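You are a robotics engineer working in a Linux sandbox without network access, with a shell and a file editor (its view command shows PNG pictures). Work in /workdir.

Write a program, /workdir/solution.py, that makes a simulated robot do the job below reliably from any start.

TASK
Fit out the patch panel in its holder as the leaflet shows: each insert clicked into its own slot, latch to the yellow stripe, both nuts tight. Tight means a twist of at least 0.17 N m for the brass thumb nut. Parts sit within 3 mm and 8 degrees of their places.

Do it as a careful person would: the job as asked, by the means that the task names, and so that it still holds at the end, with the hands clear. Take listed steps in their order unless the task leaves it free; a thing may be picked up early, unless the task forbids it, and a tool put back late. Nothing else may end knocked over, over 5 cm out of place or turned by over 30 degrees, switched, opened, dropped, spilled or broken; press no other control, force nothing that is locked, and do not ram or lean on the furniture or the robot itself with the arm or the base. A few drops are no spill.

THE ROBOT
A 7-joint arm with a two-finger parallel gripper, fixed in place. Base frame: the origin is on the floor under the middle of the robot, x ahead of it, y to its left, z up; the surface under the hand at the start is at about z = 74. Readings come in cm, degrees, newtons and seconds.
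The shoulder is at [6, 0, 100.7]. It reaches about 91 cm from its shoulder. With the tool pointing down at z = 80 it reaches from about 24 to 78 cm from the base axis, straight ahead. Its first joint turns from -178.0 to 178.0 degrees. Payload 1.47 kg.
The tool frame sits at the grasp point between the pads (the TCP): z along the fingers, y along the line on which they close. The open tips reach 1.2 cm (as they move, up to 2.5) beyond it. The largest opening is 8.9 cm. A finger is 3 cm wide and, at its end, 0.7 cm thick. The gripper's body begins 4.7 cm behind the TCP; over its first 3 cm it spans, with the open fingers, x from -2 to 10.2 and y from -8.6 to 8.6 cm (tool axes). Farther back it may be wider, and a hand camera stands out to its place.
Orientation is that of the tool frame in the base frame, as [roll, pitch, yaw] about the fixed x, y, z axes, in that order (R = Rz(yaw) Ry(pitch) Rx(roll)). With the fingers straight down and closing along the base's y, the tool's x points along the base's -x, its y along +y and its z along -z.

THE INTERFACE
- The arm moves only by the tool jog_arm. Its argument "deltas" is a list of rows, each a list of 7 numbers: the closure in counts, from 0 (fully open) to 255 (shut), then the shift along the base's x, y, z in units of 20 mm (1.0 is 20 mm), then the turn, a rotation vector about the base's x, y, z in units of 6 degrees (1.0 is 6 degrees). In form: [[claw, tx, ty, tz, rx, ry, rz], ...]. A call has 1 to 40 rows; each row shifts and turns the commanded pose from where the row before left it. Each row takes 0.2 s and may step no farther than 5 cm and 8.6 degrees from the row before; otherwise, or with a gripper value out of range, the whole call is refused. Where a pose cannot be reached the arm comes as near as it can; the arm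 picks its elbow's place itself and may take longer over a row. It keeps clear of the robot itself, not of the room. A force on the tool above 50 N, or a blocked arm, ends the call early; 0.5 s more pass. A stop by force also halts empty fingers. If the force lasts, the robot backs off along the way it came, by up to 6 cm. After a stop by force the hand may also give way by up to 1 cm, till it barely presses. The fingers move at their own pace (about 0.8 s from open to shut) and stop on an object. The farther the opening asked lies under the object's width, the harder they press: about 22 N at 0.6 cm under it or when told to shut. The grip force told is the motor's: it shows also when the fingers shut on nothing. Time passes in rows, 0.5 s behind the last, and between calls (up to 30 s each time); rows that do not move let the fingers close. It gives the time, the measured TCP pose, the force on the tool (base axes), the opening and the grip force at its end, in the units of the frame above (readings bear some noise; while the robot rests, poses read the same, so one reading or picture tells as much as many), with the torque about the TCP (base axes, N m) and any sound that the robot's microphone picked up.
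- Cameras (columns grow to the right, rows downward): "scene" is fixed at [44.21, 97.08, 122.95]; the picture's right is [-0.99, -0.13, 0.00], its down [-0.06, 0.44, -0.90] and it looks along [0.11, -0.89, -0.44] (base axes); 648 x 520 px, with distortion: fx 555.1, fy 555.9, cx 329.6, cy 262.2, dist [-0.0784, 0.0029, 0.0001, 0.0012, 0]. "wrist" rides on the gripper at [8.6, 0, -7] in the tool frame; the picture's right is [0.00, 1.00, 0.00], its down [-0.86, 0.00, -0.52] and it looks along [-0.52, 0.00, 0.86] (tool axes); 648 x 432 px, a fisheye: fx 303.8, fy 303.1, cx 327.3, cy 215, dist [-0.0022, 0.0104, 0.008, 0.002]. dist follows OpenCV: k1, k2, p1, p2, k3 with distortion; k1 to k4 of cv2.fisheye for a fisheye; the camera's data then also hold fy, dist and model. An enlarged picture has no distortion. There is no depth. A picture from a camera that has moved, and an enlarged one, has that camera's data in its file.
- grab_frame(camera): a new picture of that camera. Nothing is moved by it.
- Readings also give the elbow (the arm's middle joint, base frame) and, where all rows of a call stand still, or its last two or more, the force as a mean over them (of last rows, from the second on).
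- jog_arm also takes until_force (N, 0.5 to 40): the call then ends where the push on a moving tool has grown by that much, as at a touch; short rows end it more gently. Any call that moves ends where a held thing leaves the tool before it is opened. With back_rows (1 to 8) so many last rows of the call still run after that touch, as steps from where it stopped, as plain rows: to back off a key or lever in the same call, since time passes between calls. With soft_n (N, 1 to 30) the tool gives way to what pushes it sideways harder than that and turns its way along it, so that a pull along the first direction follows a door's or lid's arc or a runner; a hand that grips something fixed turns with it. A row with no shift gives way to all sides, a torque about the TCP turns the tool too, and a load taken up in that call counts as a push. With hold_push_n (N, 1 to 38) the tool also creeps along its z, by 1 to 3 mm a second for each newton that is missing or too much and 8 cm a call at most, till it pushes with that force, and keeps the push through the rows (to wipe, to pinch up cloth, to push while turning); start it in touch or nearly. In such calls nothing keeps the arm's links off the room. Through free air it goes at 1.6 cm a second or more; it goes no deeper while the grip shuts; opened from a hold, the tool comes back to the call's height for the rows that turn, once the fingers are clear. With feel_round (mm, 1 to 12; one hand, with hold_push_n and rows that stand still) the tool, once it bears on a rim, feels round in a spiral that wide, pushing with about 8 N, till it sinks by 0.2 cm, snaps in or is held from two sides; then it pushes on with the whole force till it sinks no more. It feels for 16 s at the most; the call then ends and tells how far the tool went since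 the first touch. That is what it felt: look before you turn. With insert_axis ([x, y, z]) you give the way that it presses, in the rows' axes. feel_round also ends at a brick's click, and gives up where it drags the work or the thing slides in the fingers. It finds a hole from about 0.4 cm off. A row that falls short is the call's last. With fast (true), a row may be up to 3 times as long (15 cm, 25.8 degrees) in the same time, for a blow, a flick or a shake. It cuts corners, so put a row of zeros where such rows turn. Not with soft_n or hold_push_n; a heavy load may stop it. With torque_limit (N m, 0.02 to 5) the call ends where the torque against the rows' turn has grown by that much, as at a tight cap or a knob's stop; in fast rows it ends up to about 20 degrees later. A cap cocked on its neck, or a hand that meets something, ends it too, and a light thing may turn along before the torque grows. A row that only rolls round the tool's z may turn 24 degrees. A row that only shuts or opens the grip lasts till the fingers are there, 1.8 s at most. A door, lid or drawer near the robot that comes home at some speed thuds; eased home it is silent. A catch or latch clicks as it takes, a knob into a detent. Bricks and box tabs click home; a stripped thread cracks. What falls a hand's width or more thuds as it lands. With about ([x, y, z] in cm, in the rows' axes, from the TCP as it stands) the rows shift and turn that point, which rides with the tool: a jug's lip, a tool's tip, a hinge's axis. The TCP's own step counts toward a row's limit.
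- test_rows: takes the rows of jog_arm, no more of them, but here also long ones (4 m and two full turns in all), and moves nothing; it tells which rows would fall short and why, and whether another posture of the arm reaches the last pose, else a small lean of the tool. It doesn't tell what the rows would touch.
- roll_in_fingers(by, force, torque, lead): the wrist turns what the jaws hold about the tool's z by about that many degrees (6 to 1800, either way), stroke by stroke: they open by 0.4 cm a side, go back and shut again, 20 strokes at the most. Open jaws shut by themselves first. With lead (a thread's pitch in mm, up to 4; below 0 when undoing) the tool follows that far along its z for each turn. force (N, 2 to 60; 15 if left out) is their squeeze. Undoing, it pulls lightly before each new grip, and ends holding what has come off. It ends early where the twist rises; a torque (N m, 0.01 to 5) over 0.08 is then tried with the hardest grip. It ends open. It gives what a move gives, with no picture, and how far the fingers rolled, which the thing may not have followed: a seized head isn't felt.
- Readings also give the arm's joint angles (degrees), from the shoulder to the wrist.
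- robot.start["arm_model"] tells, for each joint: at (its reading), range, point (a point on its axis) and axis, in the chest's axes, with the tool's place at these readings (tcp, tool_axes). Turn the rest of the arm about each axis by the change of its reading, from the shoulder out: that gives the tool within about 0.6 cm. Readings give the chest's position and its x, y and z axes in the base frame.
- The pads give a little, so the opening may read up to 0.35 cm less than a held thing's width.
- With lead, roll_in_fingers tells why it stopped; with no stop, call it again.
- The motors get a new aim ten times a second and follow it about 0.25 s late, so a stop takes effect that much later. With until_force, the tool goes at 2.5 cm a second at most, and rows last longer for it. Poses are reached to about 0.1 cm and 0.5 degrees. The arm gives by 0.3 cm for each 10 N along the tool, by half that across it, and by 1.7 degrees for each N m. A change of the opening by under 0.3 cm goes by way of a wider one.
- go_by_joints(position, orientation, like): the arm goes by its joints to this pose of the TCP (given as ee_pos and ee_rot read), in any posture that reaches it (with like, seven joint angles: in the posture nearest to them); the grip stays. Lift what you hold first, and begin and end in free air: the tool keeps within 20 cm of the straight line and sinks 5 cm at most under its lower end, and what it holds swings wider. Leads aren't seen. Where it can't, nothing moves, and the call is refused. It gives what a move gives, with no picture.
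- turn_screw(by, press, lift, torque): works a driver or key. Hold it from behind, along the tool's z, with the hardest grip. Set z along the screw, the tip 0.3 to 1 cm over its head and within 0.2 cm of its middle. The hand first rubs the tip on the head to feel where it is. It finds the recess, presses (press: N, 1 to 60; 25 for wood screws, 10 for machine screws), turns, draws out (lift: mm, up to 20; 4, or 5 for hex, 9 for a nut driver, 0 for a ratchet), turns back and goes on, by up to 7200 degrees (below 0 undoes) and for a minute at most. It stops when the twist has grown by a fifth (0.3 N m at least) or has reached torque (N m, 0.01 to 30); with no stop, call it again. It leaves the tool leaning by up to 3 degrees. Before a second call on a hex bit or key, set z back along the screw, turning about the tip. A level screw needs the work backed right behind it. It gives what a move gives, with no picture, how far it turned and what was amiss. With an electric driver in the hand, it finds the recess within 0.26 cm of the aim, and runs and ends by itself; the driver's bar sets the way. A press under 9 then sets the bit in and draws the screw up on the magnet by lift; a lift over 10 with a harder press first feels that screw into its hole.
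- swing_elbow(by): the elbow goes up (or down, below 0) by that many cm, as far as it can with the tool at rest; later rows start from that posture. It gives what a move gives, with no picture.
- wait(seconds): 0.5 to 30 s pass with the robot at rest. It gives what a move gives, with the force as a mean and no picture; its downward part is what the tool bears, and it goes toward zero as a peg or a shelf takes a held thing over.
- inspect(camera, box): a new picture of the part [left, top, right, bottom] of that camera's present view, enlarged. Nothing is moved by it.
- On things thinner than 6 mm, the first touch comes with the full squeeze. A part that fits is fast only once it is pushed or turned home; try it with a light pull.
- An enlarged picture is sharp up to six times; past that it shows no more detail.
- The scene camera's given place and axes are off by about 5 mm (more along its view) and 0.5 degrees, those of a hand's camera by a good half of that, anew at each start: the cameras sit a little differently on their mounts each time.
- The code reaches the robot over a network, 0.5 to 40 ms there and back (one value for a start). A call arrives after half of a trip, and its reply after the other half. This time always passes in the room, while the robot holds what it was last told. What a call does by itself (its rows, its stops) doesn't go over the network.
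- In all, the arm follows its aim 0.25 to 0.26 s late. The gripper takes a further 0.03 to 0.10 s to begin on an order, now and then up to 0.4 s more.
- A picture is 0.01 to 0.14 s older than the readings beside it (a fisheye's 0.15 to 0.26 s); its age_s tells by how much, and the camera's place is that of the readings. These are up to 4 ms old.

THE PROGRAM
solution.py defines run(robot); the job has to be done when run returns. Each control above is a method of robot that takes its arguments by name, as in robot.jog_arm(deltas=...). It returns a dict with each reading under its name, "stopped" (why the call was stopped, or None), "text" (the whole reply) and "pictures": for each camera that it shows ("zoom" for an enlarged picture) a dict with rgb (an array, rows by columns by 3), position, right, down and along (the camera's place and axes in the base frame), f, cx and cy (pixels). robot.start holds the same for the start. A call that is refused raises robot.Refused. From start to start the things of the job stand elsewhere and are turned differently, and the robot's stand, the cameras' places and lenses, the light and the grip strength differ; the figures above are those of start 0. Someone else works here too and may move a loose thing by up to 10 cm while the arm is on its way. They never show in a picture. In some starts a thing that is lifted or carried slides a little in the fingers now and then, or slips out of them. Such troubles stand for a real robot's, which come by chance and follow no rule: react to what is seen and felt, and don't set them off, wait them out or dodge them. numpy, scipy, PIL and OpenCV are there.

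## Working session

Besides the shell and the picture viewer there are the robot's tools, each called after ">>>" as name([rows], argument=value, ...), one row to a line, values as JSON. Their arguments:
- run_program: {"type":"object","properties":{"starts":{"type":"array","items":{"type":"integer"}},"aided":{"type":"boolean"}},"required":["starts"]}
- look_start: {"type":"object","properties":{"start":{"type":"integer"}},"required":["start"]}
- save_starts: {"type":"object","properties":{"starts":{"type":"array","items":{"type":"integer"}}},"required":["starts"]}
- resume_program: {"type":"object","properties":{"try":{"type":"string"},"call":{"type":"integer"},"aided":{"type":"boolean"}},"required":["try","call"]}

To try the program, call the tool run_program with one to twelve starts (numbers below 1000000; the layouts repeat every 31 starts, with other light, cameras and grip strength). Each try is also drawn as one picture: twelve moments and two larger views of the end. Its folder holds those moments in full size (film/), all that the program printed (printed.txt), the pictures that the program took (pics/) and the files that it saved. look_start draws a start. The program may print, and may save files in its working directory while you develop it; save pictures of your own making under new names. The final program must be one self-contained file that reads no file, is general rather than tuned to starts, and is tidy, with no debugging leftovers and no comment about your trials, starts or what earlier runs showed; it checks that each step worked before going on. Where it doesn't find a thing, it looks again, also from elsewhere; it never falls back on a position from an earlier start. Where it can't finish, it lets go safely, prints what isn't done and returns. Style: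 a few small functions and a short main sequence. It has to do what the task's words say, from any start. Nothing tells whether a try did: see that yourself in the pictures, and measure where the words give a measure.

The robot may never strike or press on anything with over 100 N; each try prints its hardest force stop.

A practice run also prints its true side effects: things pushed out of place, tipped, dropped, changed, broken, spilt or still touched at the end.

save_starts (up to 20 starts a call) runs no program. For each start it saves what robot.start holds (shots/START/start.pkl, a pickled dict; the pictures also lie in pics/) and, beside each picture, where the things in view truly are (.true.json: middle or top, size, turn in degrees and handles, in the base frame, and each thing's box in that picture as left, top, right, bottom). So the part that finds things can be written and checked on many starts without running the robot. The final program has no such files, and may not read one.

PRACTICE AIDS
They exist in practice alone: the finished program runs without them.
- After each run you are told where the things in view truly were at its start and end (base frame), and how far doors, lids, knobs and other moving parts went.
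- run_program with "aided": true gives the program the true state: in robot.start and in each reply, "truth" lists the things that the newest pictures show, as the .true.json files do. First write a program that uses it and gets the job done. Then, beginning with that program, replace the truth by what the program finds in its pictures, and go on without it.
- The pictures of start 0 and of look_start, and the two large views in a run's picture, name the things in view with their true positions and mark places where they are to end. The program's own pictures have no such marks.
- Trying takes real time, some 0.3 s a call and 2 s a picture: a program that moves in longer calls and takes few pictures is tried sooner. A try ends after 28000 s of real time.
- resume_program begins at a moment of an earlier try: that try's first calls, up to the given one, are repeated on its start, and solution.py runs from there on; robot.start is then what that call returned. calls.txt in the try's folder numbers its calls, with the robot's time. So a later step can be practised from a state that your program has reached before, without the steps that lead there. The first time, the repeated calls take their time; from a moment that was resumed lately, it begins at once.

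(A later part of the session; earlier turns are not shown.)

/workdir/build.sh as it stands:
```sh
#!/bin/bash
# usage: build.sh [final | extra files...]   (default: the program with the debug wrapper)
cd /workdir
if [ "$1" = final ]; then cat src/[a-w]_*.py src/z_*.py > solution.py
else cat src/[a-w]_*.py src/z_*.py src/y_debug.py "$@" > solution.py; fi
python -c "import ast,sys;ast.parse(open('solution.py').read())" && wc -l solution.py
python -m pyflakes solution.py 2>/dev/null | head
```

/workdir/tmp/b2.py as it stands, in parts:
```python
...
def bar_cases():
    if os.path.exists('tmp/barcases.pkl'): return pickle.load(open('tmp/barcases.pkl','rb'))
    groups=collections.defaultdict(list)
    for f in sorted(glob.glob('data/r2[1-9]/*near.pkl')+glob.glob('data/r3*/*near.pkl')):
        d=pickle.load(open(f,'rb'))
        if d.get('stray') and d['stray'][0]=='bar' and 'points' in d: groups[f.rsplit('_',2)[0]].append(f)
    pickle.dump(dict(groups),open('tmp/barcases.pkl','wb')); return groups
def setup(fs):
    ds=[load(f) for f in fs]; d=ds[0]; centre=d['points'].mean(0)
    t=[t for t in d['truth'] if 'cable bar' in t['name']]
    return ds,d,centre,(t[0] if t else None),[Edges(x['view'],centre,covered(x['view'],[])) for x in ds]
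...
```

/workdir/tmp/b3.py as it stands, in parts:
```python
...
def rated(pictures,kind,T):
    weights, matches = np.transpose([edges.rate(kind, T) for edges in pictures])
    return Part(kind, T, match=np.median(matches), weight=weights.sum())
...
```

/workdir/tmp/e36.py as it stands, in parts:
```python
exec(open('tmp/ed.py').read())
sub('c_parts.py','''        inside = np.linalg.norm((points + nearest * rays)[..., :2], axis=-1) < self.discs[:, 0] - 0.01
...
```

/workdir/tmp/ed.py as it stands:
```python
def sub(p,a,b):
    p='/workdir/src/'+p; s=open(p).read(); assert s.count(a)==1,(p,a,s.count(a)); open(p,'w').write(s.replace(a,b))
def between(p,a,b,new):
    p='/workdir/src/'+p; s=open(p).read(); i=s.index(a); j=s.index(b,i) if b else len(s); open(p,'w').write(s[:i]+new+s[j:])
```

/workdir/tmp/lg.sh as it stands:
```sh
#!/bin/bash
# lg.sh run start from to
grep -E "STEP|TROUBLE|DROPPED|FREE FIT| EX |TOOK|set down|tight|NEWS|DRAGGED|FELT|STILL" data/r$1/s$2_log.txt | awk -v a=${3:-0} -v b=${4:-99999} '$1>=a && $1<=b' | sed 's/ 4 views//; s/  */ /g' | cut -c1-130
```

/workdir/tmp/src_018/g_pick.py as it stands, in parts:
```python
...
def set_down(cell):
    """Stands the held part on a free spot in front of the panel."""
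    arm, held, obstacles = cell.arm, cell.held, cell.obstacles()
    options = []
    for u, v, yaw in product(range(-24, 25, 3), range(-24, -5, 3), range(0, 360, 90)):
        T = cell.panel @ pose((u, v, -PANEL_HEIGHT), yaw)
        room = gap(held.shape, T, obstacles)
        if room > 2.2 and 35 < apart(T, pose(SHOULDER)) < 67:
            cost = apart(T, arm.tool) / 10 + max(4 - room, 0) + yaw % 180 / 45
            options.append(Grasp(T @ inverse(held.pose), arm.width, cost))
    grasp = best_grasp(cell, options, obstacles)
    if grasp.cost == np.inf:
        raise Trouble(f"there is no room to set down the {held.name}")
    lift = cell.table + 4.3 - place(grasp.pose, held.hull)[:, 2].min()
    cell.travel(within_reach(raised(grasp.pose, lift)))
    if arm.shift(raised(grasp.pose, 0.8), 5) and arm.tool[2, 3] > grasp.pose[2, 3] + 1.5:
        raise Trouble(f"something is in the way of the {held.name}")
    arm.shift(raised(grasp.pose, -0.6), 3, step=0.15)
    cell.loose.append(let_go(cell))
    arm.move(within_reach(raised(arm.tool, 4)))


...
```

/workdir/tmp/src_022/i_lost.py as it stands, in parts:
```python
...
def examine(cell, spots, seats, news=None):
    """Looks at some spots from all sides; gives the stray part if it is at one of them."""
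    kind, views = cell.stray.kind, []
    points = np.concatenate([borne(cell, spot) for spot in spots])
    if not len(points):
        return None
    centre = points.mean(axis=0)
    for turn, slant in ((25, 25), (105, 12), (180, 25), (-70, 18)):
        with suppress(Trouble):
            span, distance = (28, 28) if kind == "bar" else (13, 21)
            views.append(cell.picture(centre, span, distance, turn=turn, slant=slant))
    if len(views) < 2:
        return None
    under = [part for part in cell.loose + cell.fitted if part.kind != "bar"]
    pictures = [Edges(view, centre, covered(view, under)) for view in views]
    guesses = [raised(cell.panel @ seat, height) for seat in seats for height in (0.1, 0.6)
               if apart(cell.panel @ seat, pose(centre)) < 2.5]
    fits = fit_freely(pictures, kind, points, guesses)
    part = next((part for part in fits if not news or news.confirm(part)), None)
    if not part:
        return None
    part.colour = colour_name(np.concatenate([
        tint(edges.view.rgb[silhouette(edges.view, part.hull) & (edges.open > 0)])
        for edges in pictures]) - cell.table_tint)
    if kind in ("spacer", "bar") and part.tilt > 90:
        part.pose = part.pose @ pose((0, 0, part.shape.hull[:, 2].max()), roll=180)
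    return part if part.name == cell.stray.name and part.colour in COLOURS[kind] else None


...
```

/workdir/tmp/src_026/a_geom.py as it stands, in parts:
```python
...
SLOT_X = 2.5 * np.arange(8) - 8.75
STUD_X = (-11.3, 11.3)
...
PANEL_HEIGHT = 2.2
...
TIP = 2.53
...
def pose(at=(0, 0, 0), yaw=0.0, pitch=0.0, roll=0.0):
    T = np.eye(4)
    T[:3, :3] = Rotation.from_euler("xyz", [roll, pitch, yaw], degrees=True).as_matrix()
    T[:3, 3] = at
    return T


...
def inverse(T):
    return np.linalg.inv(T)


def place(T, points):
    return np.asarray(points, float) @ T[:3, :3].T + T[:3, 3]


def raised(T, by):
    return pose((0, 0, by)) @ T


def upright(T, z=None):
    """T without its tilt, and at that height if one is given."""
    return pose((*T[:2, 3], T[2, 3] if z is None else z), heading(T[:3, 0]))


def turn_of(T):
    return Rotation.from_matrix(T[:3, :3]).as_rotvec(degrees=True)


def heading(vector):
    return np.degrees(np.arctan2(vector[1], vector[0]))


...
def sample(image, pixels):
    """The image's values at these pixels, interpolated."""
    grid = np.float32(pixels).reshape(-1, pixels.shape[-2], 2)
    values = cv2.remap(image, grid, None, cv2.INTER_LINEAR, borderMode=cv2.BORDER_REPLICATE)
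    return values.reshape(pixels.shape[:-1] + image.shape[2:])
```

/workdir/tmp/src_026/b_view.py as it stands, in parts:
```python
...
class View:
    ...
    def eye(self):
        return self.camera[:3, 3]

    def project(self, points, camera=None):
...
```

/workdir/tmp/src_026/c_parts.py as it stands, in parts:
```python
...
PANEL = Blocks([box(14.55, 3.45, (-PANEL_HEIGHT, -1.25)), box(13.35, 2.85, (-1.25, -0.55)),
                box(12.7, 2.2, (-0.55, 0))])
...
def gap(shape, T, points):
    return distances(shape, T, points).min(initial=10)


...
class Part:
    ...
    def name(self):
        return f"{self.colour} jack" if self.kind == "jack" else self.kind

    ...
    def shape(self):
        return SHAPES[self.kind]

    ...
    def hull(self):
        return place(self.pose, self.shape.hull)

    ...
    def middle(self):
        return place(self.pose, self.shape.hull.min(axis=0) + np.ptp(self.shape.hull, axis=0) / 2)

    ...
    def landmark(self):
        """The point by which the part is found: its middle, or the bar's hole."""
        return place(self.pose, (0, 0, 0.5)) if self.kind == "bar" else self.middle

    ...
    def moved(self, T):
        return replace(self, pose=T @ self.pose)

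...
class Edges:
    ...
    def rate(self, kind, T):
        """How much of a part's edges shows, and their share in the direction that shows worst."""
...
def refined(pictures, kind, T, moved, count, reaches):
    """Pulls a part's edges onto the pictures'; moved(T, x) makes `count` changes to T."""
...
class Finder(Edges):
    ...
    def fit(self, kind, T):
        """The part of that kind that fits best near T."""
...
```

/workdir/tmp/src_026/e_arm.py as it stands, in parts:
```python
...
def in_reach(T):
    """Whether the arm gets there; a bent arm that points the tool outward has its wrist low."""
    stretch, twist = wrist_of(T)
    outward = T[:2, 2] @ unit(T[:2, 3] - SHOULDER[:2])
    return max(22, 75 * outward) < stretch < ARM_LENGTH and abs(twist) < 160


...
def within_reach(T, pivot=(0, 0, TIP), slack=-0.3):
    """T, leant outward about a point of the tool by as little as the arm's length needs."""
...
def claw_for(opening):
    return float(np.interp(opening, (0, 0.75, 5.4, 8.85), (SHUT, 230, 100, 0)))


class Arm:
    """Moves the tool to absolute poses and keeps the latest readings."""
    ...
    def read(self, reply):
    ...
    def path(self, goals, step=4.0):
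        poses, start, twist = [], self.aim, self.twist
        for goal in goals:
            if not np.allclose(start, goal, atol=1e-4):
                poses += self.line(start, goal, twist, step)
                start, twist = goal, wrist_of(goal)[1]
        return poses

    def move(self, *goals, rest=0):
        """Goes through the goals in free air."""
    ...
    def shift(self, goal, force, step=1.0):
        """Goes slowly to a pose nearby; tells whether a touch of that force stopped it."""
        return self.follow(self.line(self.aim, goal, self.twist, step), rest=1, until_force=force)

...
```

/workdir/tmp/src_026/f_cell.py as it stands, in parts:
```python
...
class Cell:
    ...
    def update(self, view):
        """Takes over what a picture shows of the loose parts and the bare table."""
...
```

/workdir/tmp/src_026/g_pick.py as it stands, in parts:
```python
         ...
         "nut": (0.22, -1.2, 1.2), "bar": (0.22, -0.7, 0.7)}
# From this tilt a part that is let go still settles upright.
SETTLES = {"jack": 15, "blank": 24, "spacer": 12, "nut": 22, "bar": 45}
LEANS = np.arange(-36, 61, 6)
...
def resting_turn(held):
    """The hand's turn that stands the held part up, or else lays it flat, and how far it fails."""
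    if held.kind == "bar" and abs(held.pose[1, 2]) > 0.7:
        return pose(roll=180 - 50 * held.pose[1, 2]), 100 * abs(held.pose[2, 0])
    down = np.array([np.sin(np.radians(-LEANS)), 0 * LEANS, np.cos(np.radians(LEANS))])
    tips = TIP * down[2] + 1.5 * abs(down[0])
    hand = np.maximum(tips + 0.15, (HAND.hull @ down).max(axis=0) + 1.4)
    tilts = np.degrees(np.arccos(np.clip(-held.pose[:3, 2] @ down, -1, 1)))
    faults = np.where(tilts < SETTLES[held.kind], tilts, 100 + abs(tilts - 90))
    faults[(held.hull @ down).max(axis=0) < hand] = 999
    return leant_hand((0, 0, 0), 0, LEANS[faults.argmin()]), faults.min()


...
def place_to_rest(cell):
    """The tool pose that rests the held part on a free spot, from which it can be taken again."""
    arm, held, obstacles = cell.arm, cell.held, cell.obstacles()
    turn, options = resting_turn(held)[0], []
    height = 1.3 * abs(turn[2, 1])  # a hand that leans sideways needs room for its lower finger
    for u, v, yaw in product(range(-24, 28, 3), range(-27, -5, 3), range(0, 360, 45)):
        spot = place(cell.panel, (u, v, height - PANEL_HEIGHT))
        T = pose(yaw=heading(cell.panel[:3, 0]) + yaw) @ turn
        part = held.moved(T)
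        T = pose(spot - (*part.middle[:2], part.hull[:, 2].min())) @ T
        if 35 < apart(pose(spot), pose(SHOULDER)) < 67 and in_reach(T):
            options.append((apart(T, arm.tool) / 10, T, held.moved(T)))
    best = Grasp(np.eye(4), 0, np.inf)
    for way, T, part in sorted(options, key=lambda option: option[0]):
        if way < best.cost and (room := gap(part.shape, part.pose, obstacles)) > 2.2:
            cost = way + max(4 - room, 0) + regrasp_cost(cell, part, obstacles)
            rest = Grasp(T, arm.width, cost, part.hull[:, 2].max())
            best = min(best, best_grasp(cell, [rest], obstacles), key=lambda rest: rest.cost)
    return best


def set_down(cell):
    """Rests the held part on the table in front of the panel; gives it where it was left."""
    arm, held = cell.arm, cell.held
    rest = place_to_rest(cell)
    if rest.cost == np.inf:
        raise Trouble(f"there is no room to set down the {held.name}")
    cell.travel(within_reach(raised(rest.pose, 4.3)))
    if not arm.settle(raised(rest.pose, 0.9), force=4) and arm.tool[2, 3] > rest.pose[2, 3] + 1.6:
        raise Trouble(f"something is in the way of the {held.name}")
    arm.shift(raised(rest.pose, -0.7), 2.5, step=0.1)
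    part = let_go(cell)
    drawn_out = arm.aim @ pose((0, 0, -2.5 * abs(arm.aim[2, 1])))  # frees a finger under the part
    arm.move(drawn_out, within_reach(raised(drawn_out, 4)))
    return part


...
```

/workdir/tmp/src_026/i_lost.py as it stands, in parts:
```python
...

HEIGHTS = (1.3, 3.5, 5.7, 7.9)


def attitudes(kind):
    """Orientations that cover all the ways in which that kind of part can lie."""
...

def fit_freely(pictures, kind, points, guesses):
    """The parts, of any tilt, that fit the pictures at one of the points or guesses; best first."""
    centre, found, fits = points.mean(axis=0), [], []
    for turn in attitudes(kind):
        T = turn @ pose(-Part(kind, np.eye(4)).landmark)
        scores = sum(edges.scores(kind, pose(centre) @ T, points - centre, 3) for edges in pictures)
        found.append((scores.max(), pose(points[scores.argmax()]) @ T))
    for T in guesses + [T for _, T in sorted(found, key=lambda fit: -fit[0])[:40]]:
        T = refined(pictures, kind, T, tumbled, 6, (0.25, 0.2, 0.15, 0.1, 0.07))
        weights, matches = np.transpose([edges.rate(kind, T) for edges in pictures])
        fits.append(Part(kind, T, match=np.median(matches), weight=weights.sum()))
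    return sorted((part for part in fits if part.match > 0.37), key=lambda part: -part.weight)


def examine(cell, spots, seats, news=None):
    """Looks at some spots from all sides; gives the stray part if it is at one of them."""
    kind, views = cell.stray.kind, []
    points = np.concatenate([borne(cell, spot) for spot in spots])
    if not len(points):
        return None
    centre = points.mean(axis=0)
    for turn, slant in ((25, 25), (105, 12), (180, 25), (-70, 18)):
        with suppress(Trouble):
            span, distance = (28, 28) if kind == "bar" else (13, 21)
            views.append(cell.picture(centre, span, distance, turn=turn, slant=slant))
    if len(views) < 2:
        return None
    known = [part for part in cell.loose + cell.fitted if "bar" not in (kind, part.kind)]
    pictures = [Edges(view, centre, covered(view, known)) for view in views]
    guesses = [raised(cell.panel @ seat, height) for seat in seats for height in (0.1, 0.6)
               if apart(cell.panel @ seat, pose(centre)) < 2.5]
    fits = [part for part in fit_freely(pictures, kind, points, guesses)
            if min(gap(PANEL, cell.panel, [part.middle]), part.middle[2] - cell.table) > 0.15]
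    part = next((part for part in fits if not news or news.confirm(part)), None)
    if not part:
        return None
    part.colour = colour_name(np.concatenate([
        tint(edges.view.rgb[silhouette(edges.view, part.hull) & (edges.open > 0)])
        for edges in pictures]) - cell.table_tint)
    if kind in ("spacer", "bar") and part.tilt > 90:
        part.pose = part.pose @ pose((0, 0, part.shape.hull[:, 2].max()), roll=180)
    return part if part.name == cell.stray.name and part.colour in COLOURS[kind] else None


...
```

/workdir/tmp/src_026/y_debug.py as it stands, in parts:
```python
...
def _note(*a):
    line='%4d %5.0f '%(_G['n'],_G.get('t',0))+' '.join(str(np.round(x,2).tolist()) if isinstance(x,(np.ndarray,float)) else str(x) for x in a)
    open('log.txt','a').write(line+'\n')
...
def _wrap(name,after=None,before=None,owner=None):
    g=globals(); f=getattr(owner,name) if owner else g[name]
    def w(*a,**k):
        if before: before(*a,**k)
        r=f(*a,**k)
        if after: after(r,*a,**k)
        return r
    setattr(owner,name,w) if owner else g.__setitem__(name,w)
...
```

View /workdir/tmp/o.png

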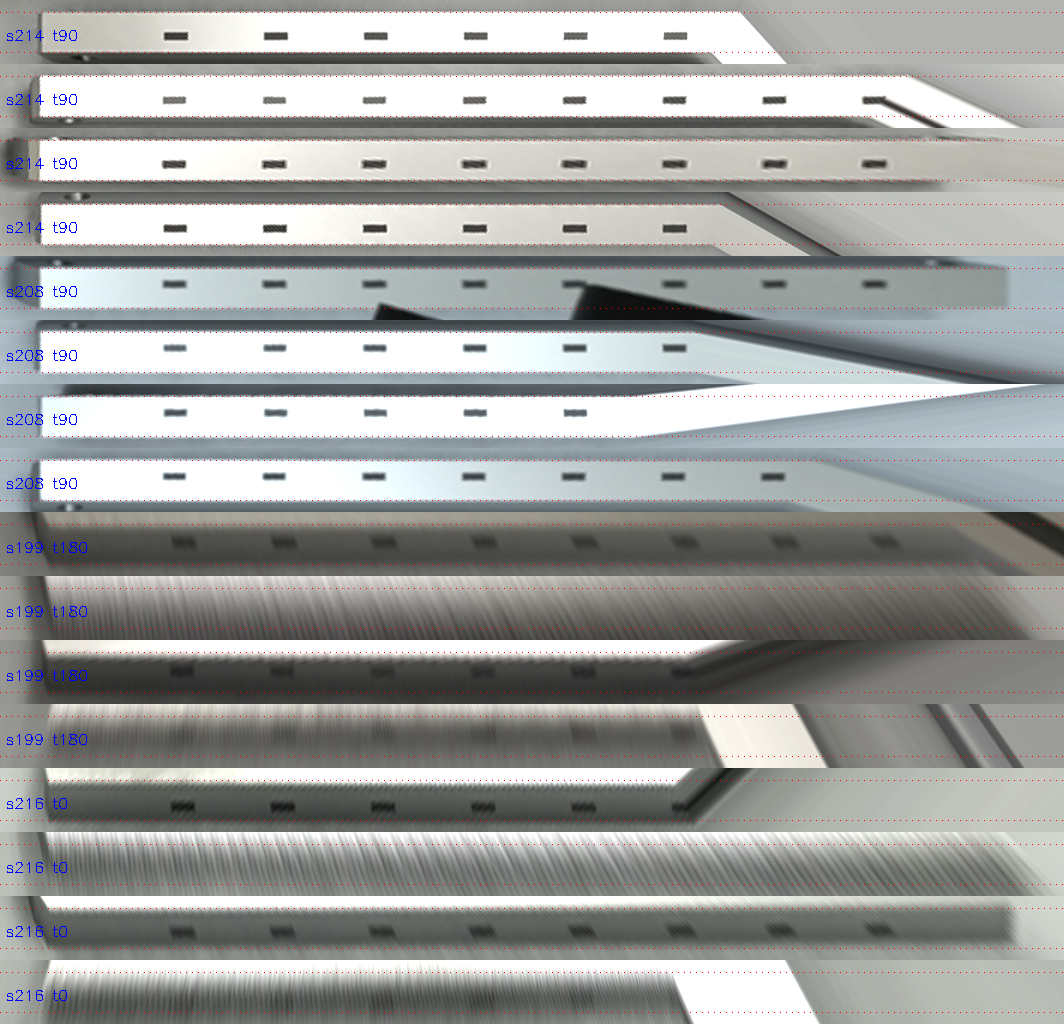

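```bash
cd /workdir; cat tmp/ed.py; python - <<'E'
exec(open('tmp/ed.py').read())
sub('src/g_pick.py','''    if held.kind == "bar" and abs(held.pose[1, 2]) > 0.7:
        return pose(roll=180 - 50 * held.pose[1, 2]), 100 * abs(held.pose[2, 0])
''','')
sub('src/g_pick.py','''    tilts = np.degrees(np.arccos(np.clip(-held.pose[:3, 2] @ down, -1, 1)))
''','''    tilts = np.degrees(np.arccos(np.clip(-held.pose[:3, 2] @ down, -1, 1)))
    if held.kind == "bar":
        tilts = np.degrees(np.arcsin(abs(held.pose[:3, 0] @ down).clip(0, 1)))
''')
sub('src/g_pick.py','''# From this tilt a part that is let go still settles upright.
SETTLES = {"jack": 15, "blank": 24, "spacer": 12, "nut": 22, "bar": 45}''','''# From this tilt a part that is let go still settles upright; the bar is helped to.
SETTLES = {"jack": 15, "blank": 24, "spacer": 12, "nut": 22, "bar": 135}''')
sub('src/g_pick.py','''    height = 1.3 * abs(turn[2, 1])  # a hand that leans sideways needs room for its lower finger
''','')
sub('src/g_pick.py','(u, v, height - PANEL_HEIGHT)','(u, v, -PANEL_HEIGHT)')
sub('src/g_pick.py','''    drawn_out = arm.aim @ pose((0, 0, -2.5 * abs(arm.aim[2, 1])))  # frees a finger under the part
    arm.move(drawn_out, within_reach(raised(drawn_out, 4)))
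    return part
''','''    if part.kind == "bar" and part.tilt > 45:
        part = topple(cell, part)
    arm.move(within_reach(raised(arm.aim, 4)))
    return part
''')
sub('src/g_pick.py','''def set_down(cell):''','''def topple(cell, bar):
    """A rising push of one open finger tips a bar from its side onto its underside."""
    arm, way = cell.arm, -bar.pose[:3, 2] * (1, 1, 0)
    rise = cell.table + 1.45 + TIP - arm.tool[2, 3]
    arm.shift(raised(pose(1.6 * way) @ arm.aim, rise), 4, step=0.2)
    return bar.moved(pose(1.2 * way))


def set_down(cell):''')
between('src/i_lost.py','def fit_freely','def examine','''def rated(pictures, kind, T):
    weights, matches = np.transpose([edges.rate(kind, T) for edges in pictures])
    return Part(kind, T, match=np.median(matches), weight=weights.sum())


def fit_freely(pictures, kind, points, guesses):
    """The parts, of any tilt, that fit the pictures at one of the points or guesses; best first."""
    centre, found = points.mean(axis=0), []
    for turn in attitudes(kind):
        T = turn @ pose(-Part(kind, np.eye(4)).landmark)
        scores = sum(edges.scores(kind, pose(centre) @ T, points - centre, 3) for edges in pictures)
        found.append((scores.max(), pose(points[scores.argmax()]) @ T))
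    guesses = guesses + [T for _, T in sorted(found, key=lambda fit: -fit[0])[:40]]
    return best_fits(rated(pictures, kind, refined(pictures, kind, T, tumbled, 6, REACHES))
                     for T in guesses)


def best_fits(parts):
    return sorted((part for part in parts if part.match > 0.37), key=lambda part: -part.weight)


def level_bars(pictures, bars, table):
    """Near each of these bars, the best fits that lie on the table: flat, and on a side."""
    for bar, (roll, height) in product(bars, ((0, 0.5), (90, 0.7))):
        at, yaw = (*bar.landmark[:2], table + height), heading(bar.pose[:3, 0])
        T = max((pose(at, yaw + turn / 2, 0, roll) @ pose((0, 0, -0.5)) for turn in range(-10, 11)),
                key=lambda T: rated(pictures, "bar", T).weight)
        yield rated(pictures, "bar", refined(pictures, "bar", T, on_table, 3, (0.4, *REACHES)))


def right_way_up(views, part):
    """A spacer's or the bar's pose with its top up; on its side, the bar's tie slots tell."""
    def brightness(T):
        slots = place(T, [(x - STUD_X[0], 0.7 * np.sign(T[2, 1]), 0.37) for x in SLOT_X[:5]])
        return sum(sample(view.rgb, view.project(slots)).sum() for view in views)

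    poses = (part.pose, part.pose @ pose((0, 0, part.shape.hull[:, 2].max()), roll=180))
    on_side = part.kind == "bar" and abs(part.tilt - 90) < 45
    return min(poses, key=brightness if on_side else lambda T: -T[2, 2])


''')
sub('src/i_lost.py','''HEIGHTS = (1.3, 3.5, 5.7, 7.9)
''','''HEIGHTS = (1.3, 3.5, 5.7, 7.9)
REACHES = (0.25, 0.2, 0.15, 0.1, 0.07)
''')
sub('src/i_lost.py','''    fits = [part for part in fit_freely(pictures, kind, points, guesses)
            if min(gap(PANEL, cell.panel, [part.middle]), part.middle[2] - cell.table) > 0.15]
''','''    fits = fit_freely(pictures, kind, points, guesses)
    if kind == "bar":
        fits = best_fits([*fits, *level_bars(pictures, fits[:4], cell.table)])
    fits = [part for part in fits if gap(PANEL, cell.panel, [part.middle]) > 0.15
            and part.hull[:, 2].min() > cell.table - 0.7]
''')
sub('src/i_lost.py','''    if kind in ("spacer", "bar") and part.tilt > 90:
        part.pose = part.pose @ pose((0, 0, part.shape.hull[:, 2].max()), roll=180)
''','''    if kind in ("spacer", "bar"):
        part.pose = right_way_up(views, part)
''')
E
./build.sh; grep -n "def fit_freely" -A3 src/i_lost.py | head; grep -c "def examine" src/i_lost.py
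```

```text
def sub(p,a,b):
    p='/workdir/src/'+p; s=open(p).read(); assert s.count(a)==1,(p,a,s.count(a)); open(p,'w').write(s.replace(a,b))
def between(p,a,b,new):
    p='/workdir/src/'+p; s=open(p).read(); i=s.index(a); j=s.index(b,i) if b else len(s); open(p,'w').write(s[:i]+new+s[j:])
1735 solution.py
29:def fit_freely(pictures, kind, points, guesses):
30-    """The parts, of any tilt, that fit the pictures at one of the points or guesses; best first."""
31-    centre, found, fits = points.mean(axis=0), [], []
32-    for turn in attitudes(kind):
1Traceback (most recent call last):
  File "<stdin>", line 2, in <module>
  File "<string>", line 2, in sub
FileNotFoundError: [Errno 2] No such file or directory: '/workdir/src/src/g_pick.py'
```

```bash
cd /workdir; python - <<'E'
exec(open('tmp/ed.py').read())
sub('g_pick.py','''    if held.kind == "bar" and abs(held.pose[1, 2]) > 0.7:
        return pose(roll=180 - 50 * held.pose[1, 2]), 100 * abs(held.pose[2, 0])
''','')
sub('g_pick.py','''    tilts = np.degrees(np.arccos(np.clip(-held.pose[:3, 2] @ down, -1, 1)))
''','''    tilts = np.degrees(np.arccos(np.clip(-held.pose[:3, 2] @ down, -1, 1)))
    if held.kind == "bar":
        tilts = np.degrees(np.arcsin(abs(held.pose[:3, 0] @ down).clip(0, 1)))
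''')
sub('g_pick.py','''# From this tilt a part that is let go still settles upright.
SETTLES = {"jack": 15, "blank": 24, "spacer": 12, "nut": 22, "bar": 45}''','''# From this tilt a part that is let go still settles upright; the bar is helped to.
SETTLES = {"jack": 15, "blank": 24, "spacer": 12, "nut": 22, "bar": 135}''')
sub('g_pick.py','''    height = 1.3 * abs(turn[2, 1])  # a hand that leans sideways needs room for its lower finger
''','')
sub('g_pick.py','(u, v, height - PANEL_HEIGHT)','(u, v, -PANEL_HEIGHT)')
sub('g_pick.py','''    drawn_out = arm.aim @ pose((0, 0, -2.5 * abs(arm.aim[2, 1])))  # frees a finger under the part
    arm.move(drawn_out, within_reach(raised(drawn_out, 4)))
    return part
''','''    if part.kind == "bar" and part.tilt > 45:
        part = topple(cell, part)
    arm.move(within_reach(raised(arm.aim, 4)))
    return part
''')
sub('g_pick.py','''def set_down(cell):''','''def topple(cell, bar):
    """A rising push of one open finger tips a bar from its side onto its underside."""
    arm, way = cell.arm, -bar.pose[:3, 2] * (1, 1, 0)
    rise = cell.table + 1.45 + TIP - arm.tool[2, 3]
    arm.shift(raised(pose(1.6 * way) @ arm.aim, rise), 4, step=0.2)
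    return bar.moved(pose(1.2 * way))


def set_down(cell):''')
between('i_lost.py','def fit_freely','def examine','''def rated(pictures, kind, T):
    weights, matches = np.transpose([edges.rate(kind, T) for edges in pictures])
    return Part(kind, T, match=np.median(matches), weight=weights.sum())


def best_fits(parts):
    return sorted((part for part in parts if part.match > 0.37), key=lambda part: -part.weight)


def fit_freely(pictures, kind, points, guesses):
    """The parts, of any tilt, that fit the pictures at one of the points or guesses; best first."""
    centre, found = points.mean(axis=0), []
    for turn in attitudes(kind):
        T = turn @ pose(-Part(kind, np.eye(4)).landmark)
        scores = sum(edges.scores(kind, pose(centre) @ T, points - centre, 3) for edges in pictures)
        found.append((scores.max(), pose(points[scores.argmax()]) @ T))
    guesses = guesses + [T for _, T in sorted(found, key=lambda fit: -fit[0])[:40]]
    return best_fits(rated(pictures, kind, refined(pictures, kind, T, tumbled, 6, REACHES))
                     for T in guesses)


def level_bars(pictures, bars, table):
    """Near each of these bars, the best fits that lie on the table: flat, and on a side."""
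    for bar, (roll, height) in product(bars, ((0, 0.5), (90, 0.7))):
        at, yaw = (*bar.landmark[:2], table + height), heading(bar.pose[:3, 0])
        T = max((pose(at, yaw + turn / 2, 0, roll) @ pose((0, 0, -0.5)) for turn in range(-10, 11)),
                key=lambda T: rated(pictures, "bar", T).weight)
        yield rated(pictures, "bar", refined(pictures, "bar", T, on_table, 3, (0.4, *REACHES)))


def right_way_up(views, part):
    """A spacer's or the bar's pose with its top up; on its side, the bar's tie slots tell."""
    def brightness(T):
        slots = place(T, [(x - STUD_X[0], 0.7 * np.sign(T[2, 1]), 0.37) for x in SLOT_X[:5]])
        return sum(sample(view.rgb, view.project(slots)).sum() for view in views)

    poses = (part.pose, part.pose @ pose((0, 0, part.shape.hull[:, 2].max()), roll=180))
    on_side = part.kind == "bar" and abs(part.tilt - 90) < 45
    return min(poses, key=brightness if on_side else lambda T: -T[2, 2])


''')
sub('i_lost.py','''HEIGHTS = (1.3, 3.5, 5.7, 7.9)
''','''HEIGHTS = (1.3, 3.5, 5.7, 7.9)
REACHES = (0.25, 0.2, 0.15, 0.1, 0.07)
''')
sub('i_lost.py','''    fits = [part for part in fit_freely(pictures, kind, points, guesses)
            if min(gap(PANEL, cell.panel, [part.middle]), part.middle[2] - cell.table) > 0.15]
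''','''    fits = fit_freely(pictures, kind, points, guesses)
    if kind == "bar":
        fits = best_fits([*fits, *level_bars(pictures, fits[:4], cell.table)])
    fits = [part for part in fits if gap(PANEL, cell.panel, [part.middle]) > 0.15
            and part.hull[:, 2].min() > cell.table - 0.7]
''')
sub('i_lost.py','''    if kind in ("spacer", "bar") and part.tilt > 90:
        part.pose = part.pose @ pose((0, 0, part.shape.hull[:, 2].max()), roll=180)
''','''    if kind in ("spacer", "bar"):
        part.pose = right_way_up(views, part)
''')
E
./build.sh; cat > tmp/b5.py <<'E'
__name__='x'; exec(open('/workdir/tmp/b2.py').read())
C=bar_cases()
for k in C:
    ds,d,centre,t,pics=setup(C[k]); table=d['panel'][2,3]-2.2
    if t['tilt']!=90: continue
    p=best_fits(level_bars(pics,[Part('bar',d['result'])],table))
    if not p: print(k,'none'); continue
    p=p[0]; views=[e.view for e in pics]
    b=lambda T:sum(sample(v.rgb,v.project(place(T,[(x+11.3,.7*np.sign(T[2,1]),.37) for x in SLOT_X[:5]]))).mean() for v in views)/4
    T=right_way_up(views,p); print(k[9:],'top faces',round(heading(T[:3,2])),'yaw',t['yaw'],'%.0f vs %.0f'%(b(T),b(T@pose((0,0,1),roll=180))),end=' | ')
E
OMP_NUM_THREADS=1 python tmp/b5.py
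```

```text
1774 solution.py
s208_v0661 top faces -3 yaw 87.0 62 vs 193 | s208_v0687 top faces 0 yaw 90.0 59 vs 193 | s208_v0712 top faces -180 yaw -90.0 79 vs 232 | s208_v0737 top faces -180 yaw -90.0 82 vs 232 | s208_v0761 top faces 90 yaw 180.0 68 vs 209 | s208_v0786 top faces 90 yaw 180.0 65 vs 203 | s208_v0810 top faces 90 yaw -180.0 70 vs 201 | s208_v0837 top faces 90 yaw -180.0 66 vs 207 | s208_v0856 top faces 89 yaw 179.0 69 vs 208 | s208_v0880 top faces 90 yaw -180.0 67 vs 205 | s208_v0904 top faces 90 yaw -180.0 66 vs 198 | s208_v0922 top faces 90 yaw -180.0 69 vs 205 | s208_v0941 top faces 96 yaw -174.0 68 vs 208 | s208_v0964 top faces 90 yaw 179.0 74 vs 216 | s208_v0981 top faces 90 yaw 180.0 70 vs 215 | s208_v0998 top faces 90 yaw 180.0 67 vs 210 | s208_v1026 top faces 90 yaw 180.0 68 vs 210 | s208_v1051 top faces 90 yaw 180.0 64 vs 207 | s208_v1075 top faces 90 yaw -180.0 71 vs 204 | s208_v1093 top faces 90 yaw -180.0 63 vs 204 | s208_v1116 top faces 90 yaw -180.0 72 vs 214 | s208_v1133 top faces 90 yaw 180.0 65 vs 208 | s214_v0222 top faces 92 yaw 2.0 59 vs 217 | s214_v0249 top faces 90 yaw 0.0 59 vs 207 | s214_v0265 top faces 90 yaw 0.0 59 vs 206 | s214_v0283 top faces 90 yaw 0.0 60 vs 205 | s214_v0300 top faces 90 yaw 0.0 59 vs 205 | s214_v0319 top faces 90 yaw 0.0 58 vs 205 | 
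```

```bash
cd /workdir; cat > tmp/x_drop4.py <<'E'

# ---- practice only: let a carried part go, then shut the empty fingers, so that the recovery runs
_rng=np.random.default_rng()
_follow=Arm.follow
def _dropping(self,path,rest=0,**o):
    c=_G.get('cell'); path=list(path)
    if c and c.held and _G.get('drop') and _G.get('armed') and not o and len(path)>3:
        mode=_G['drop'].pop(); _G['armed']=False
        full=path+[path[-1]]*rest
        k=int(_rng.integers(2,len(full))) if mode=='any' else int(_rng.integers(max(len(path)-5,2),len(path)+1))
        if mode=='roll':
            for u,v,yaw,roll in product((0,6,-6),(-13,-16),(0,180),(75,-75)):
                T=pose(place(c.panel,(u,v,5.2)),heading(c.panel[:3,0])+yaw,0,180-roll)
                if in_reach(T) and in_reach(raised(T,6)) and place(inverse(c.panel),place(T,(0,0,-20)))[1]<v: break
            else: mode='none'; _note('NO ROLL')
        if mode=='roll':
            self.move(raised(self.aim,12),raised(T,6),T,rest=2); full=[T]*4; k=2
        if mode!='none':
            k=min(k,36); full=(full+[full[-1]]*3)[:k+3]; rows=[]
            for i,T in enumerate(full):
                rows.append([claw_for(self.width+1.6) if i>=k-1 else self.claw,*(T[:3,3]-self.aim[:3,3])/2,*turn_of(T@inverse(self.aim))/6]); self.aim=T
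            if mode=='roll':
                for i in range(2): T=self.aim@pose((0,0,-2)); rows.append([rows[-1][0],*(T[:3,3]-self.aim[:3,3])/2,0,0,0]); self.aim=T
            self.read(self.robot.jog_arm(deltas=np.array(rows).tolist()))
            if self.reply['stopped']: self.aim=self.tool
            _note('DROPPED',c.held.name,mode,'row',k,'of',len(path))
            _follow(self,[],rest=5)
            _note('STILL HELD',self.width)
    return _follow(self,path,rest,**o)
Arm.follow=_dropping
_wrap('bring_over',None,lambda *a:_G.update(armed=True))
_wrap('topple',lambda r,c,p:_note(' TOPPLED',[(t['centre'],t.get('tilt')) for t in _G['truth'] if 'cable bar' in t['name']]))
_wrap('persist',None,lambda c,name,*a:_G.update(armed=False,drop=['late','late','any','roll'][1:] if name=='bar' else ['late']*int(_rng.random()<_ODDS[name.split()[-1]])))
_ODDS={'jack':.08,'blank':.25,'spacer':.15,'nut':.2}
E
./build.sh tmp/x_drop4.py; sed -i 's/STEP|TROUBLE/STEP|TOPPLED|TROUBLE/' tmp/lg.sh
```

```text
1808 solution.py
```

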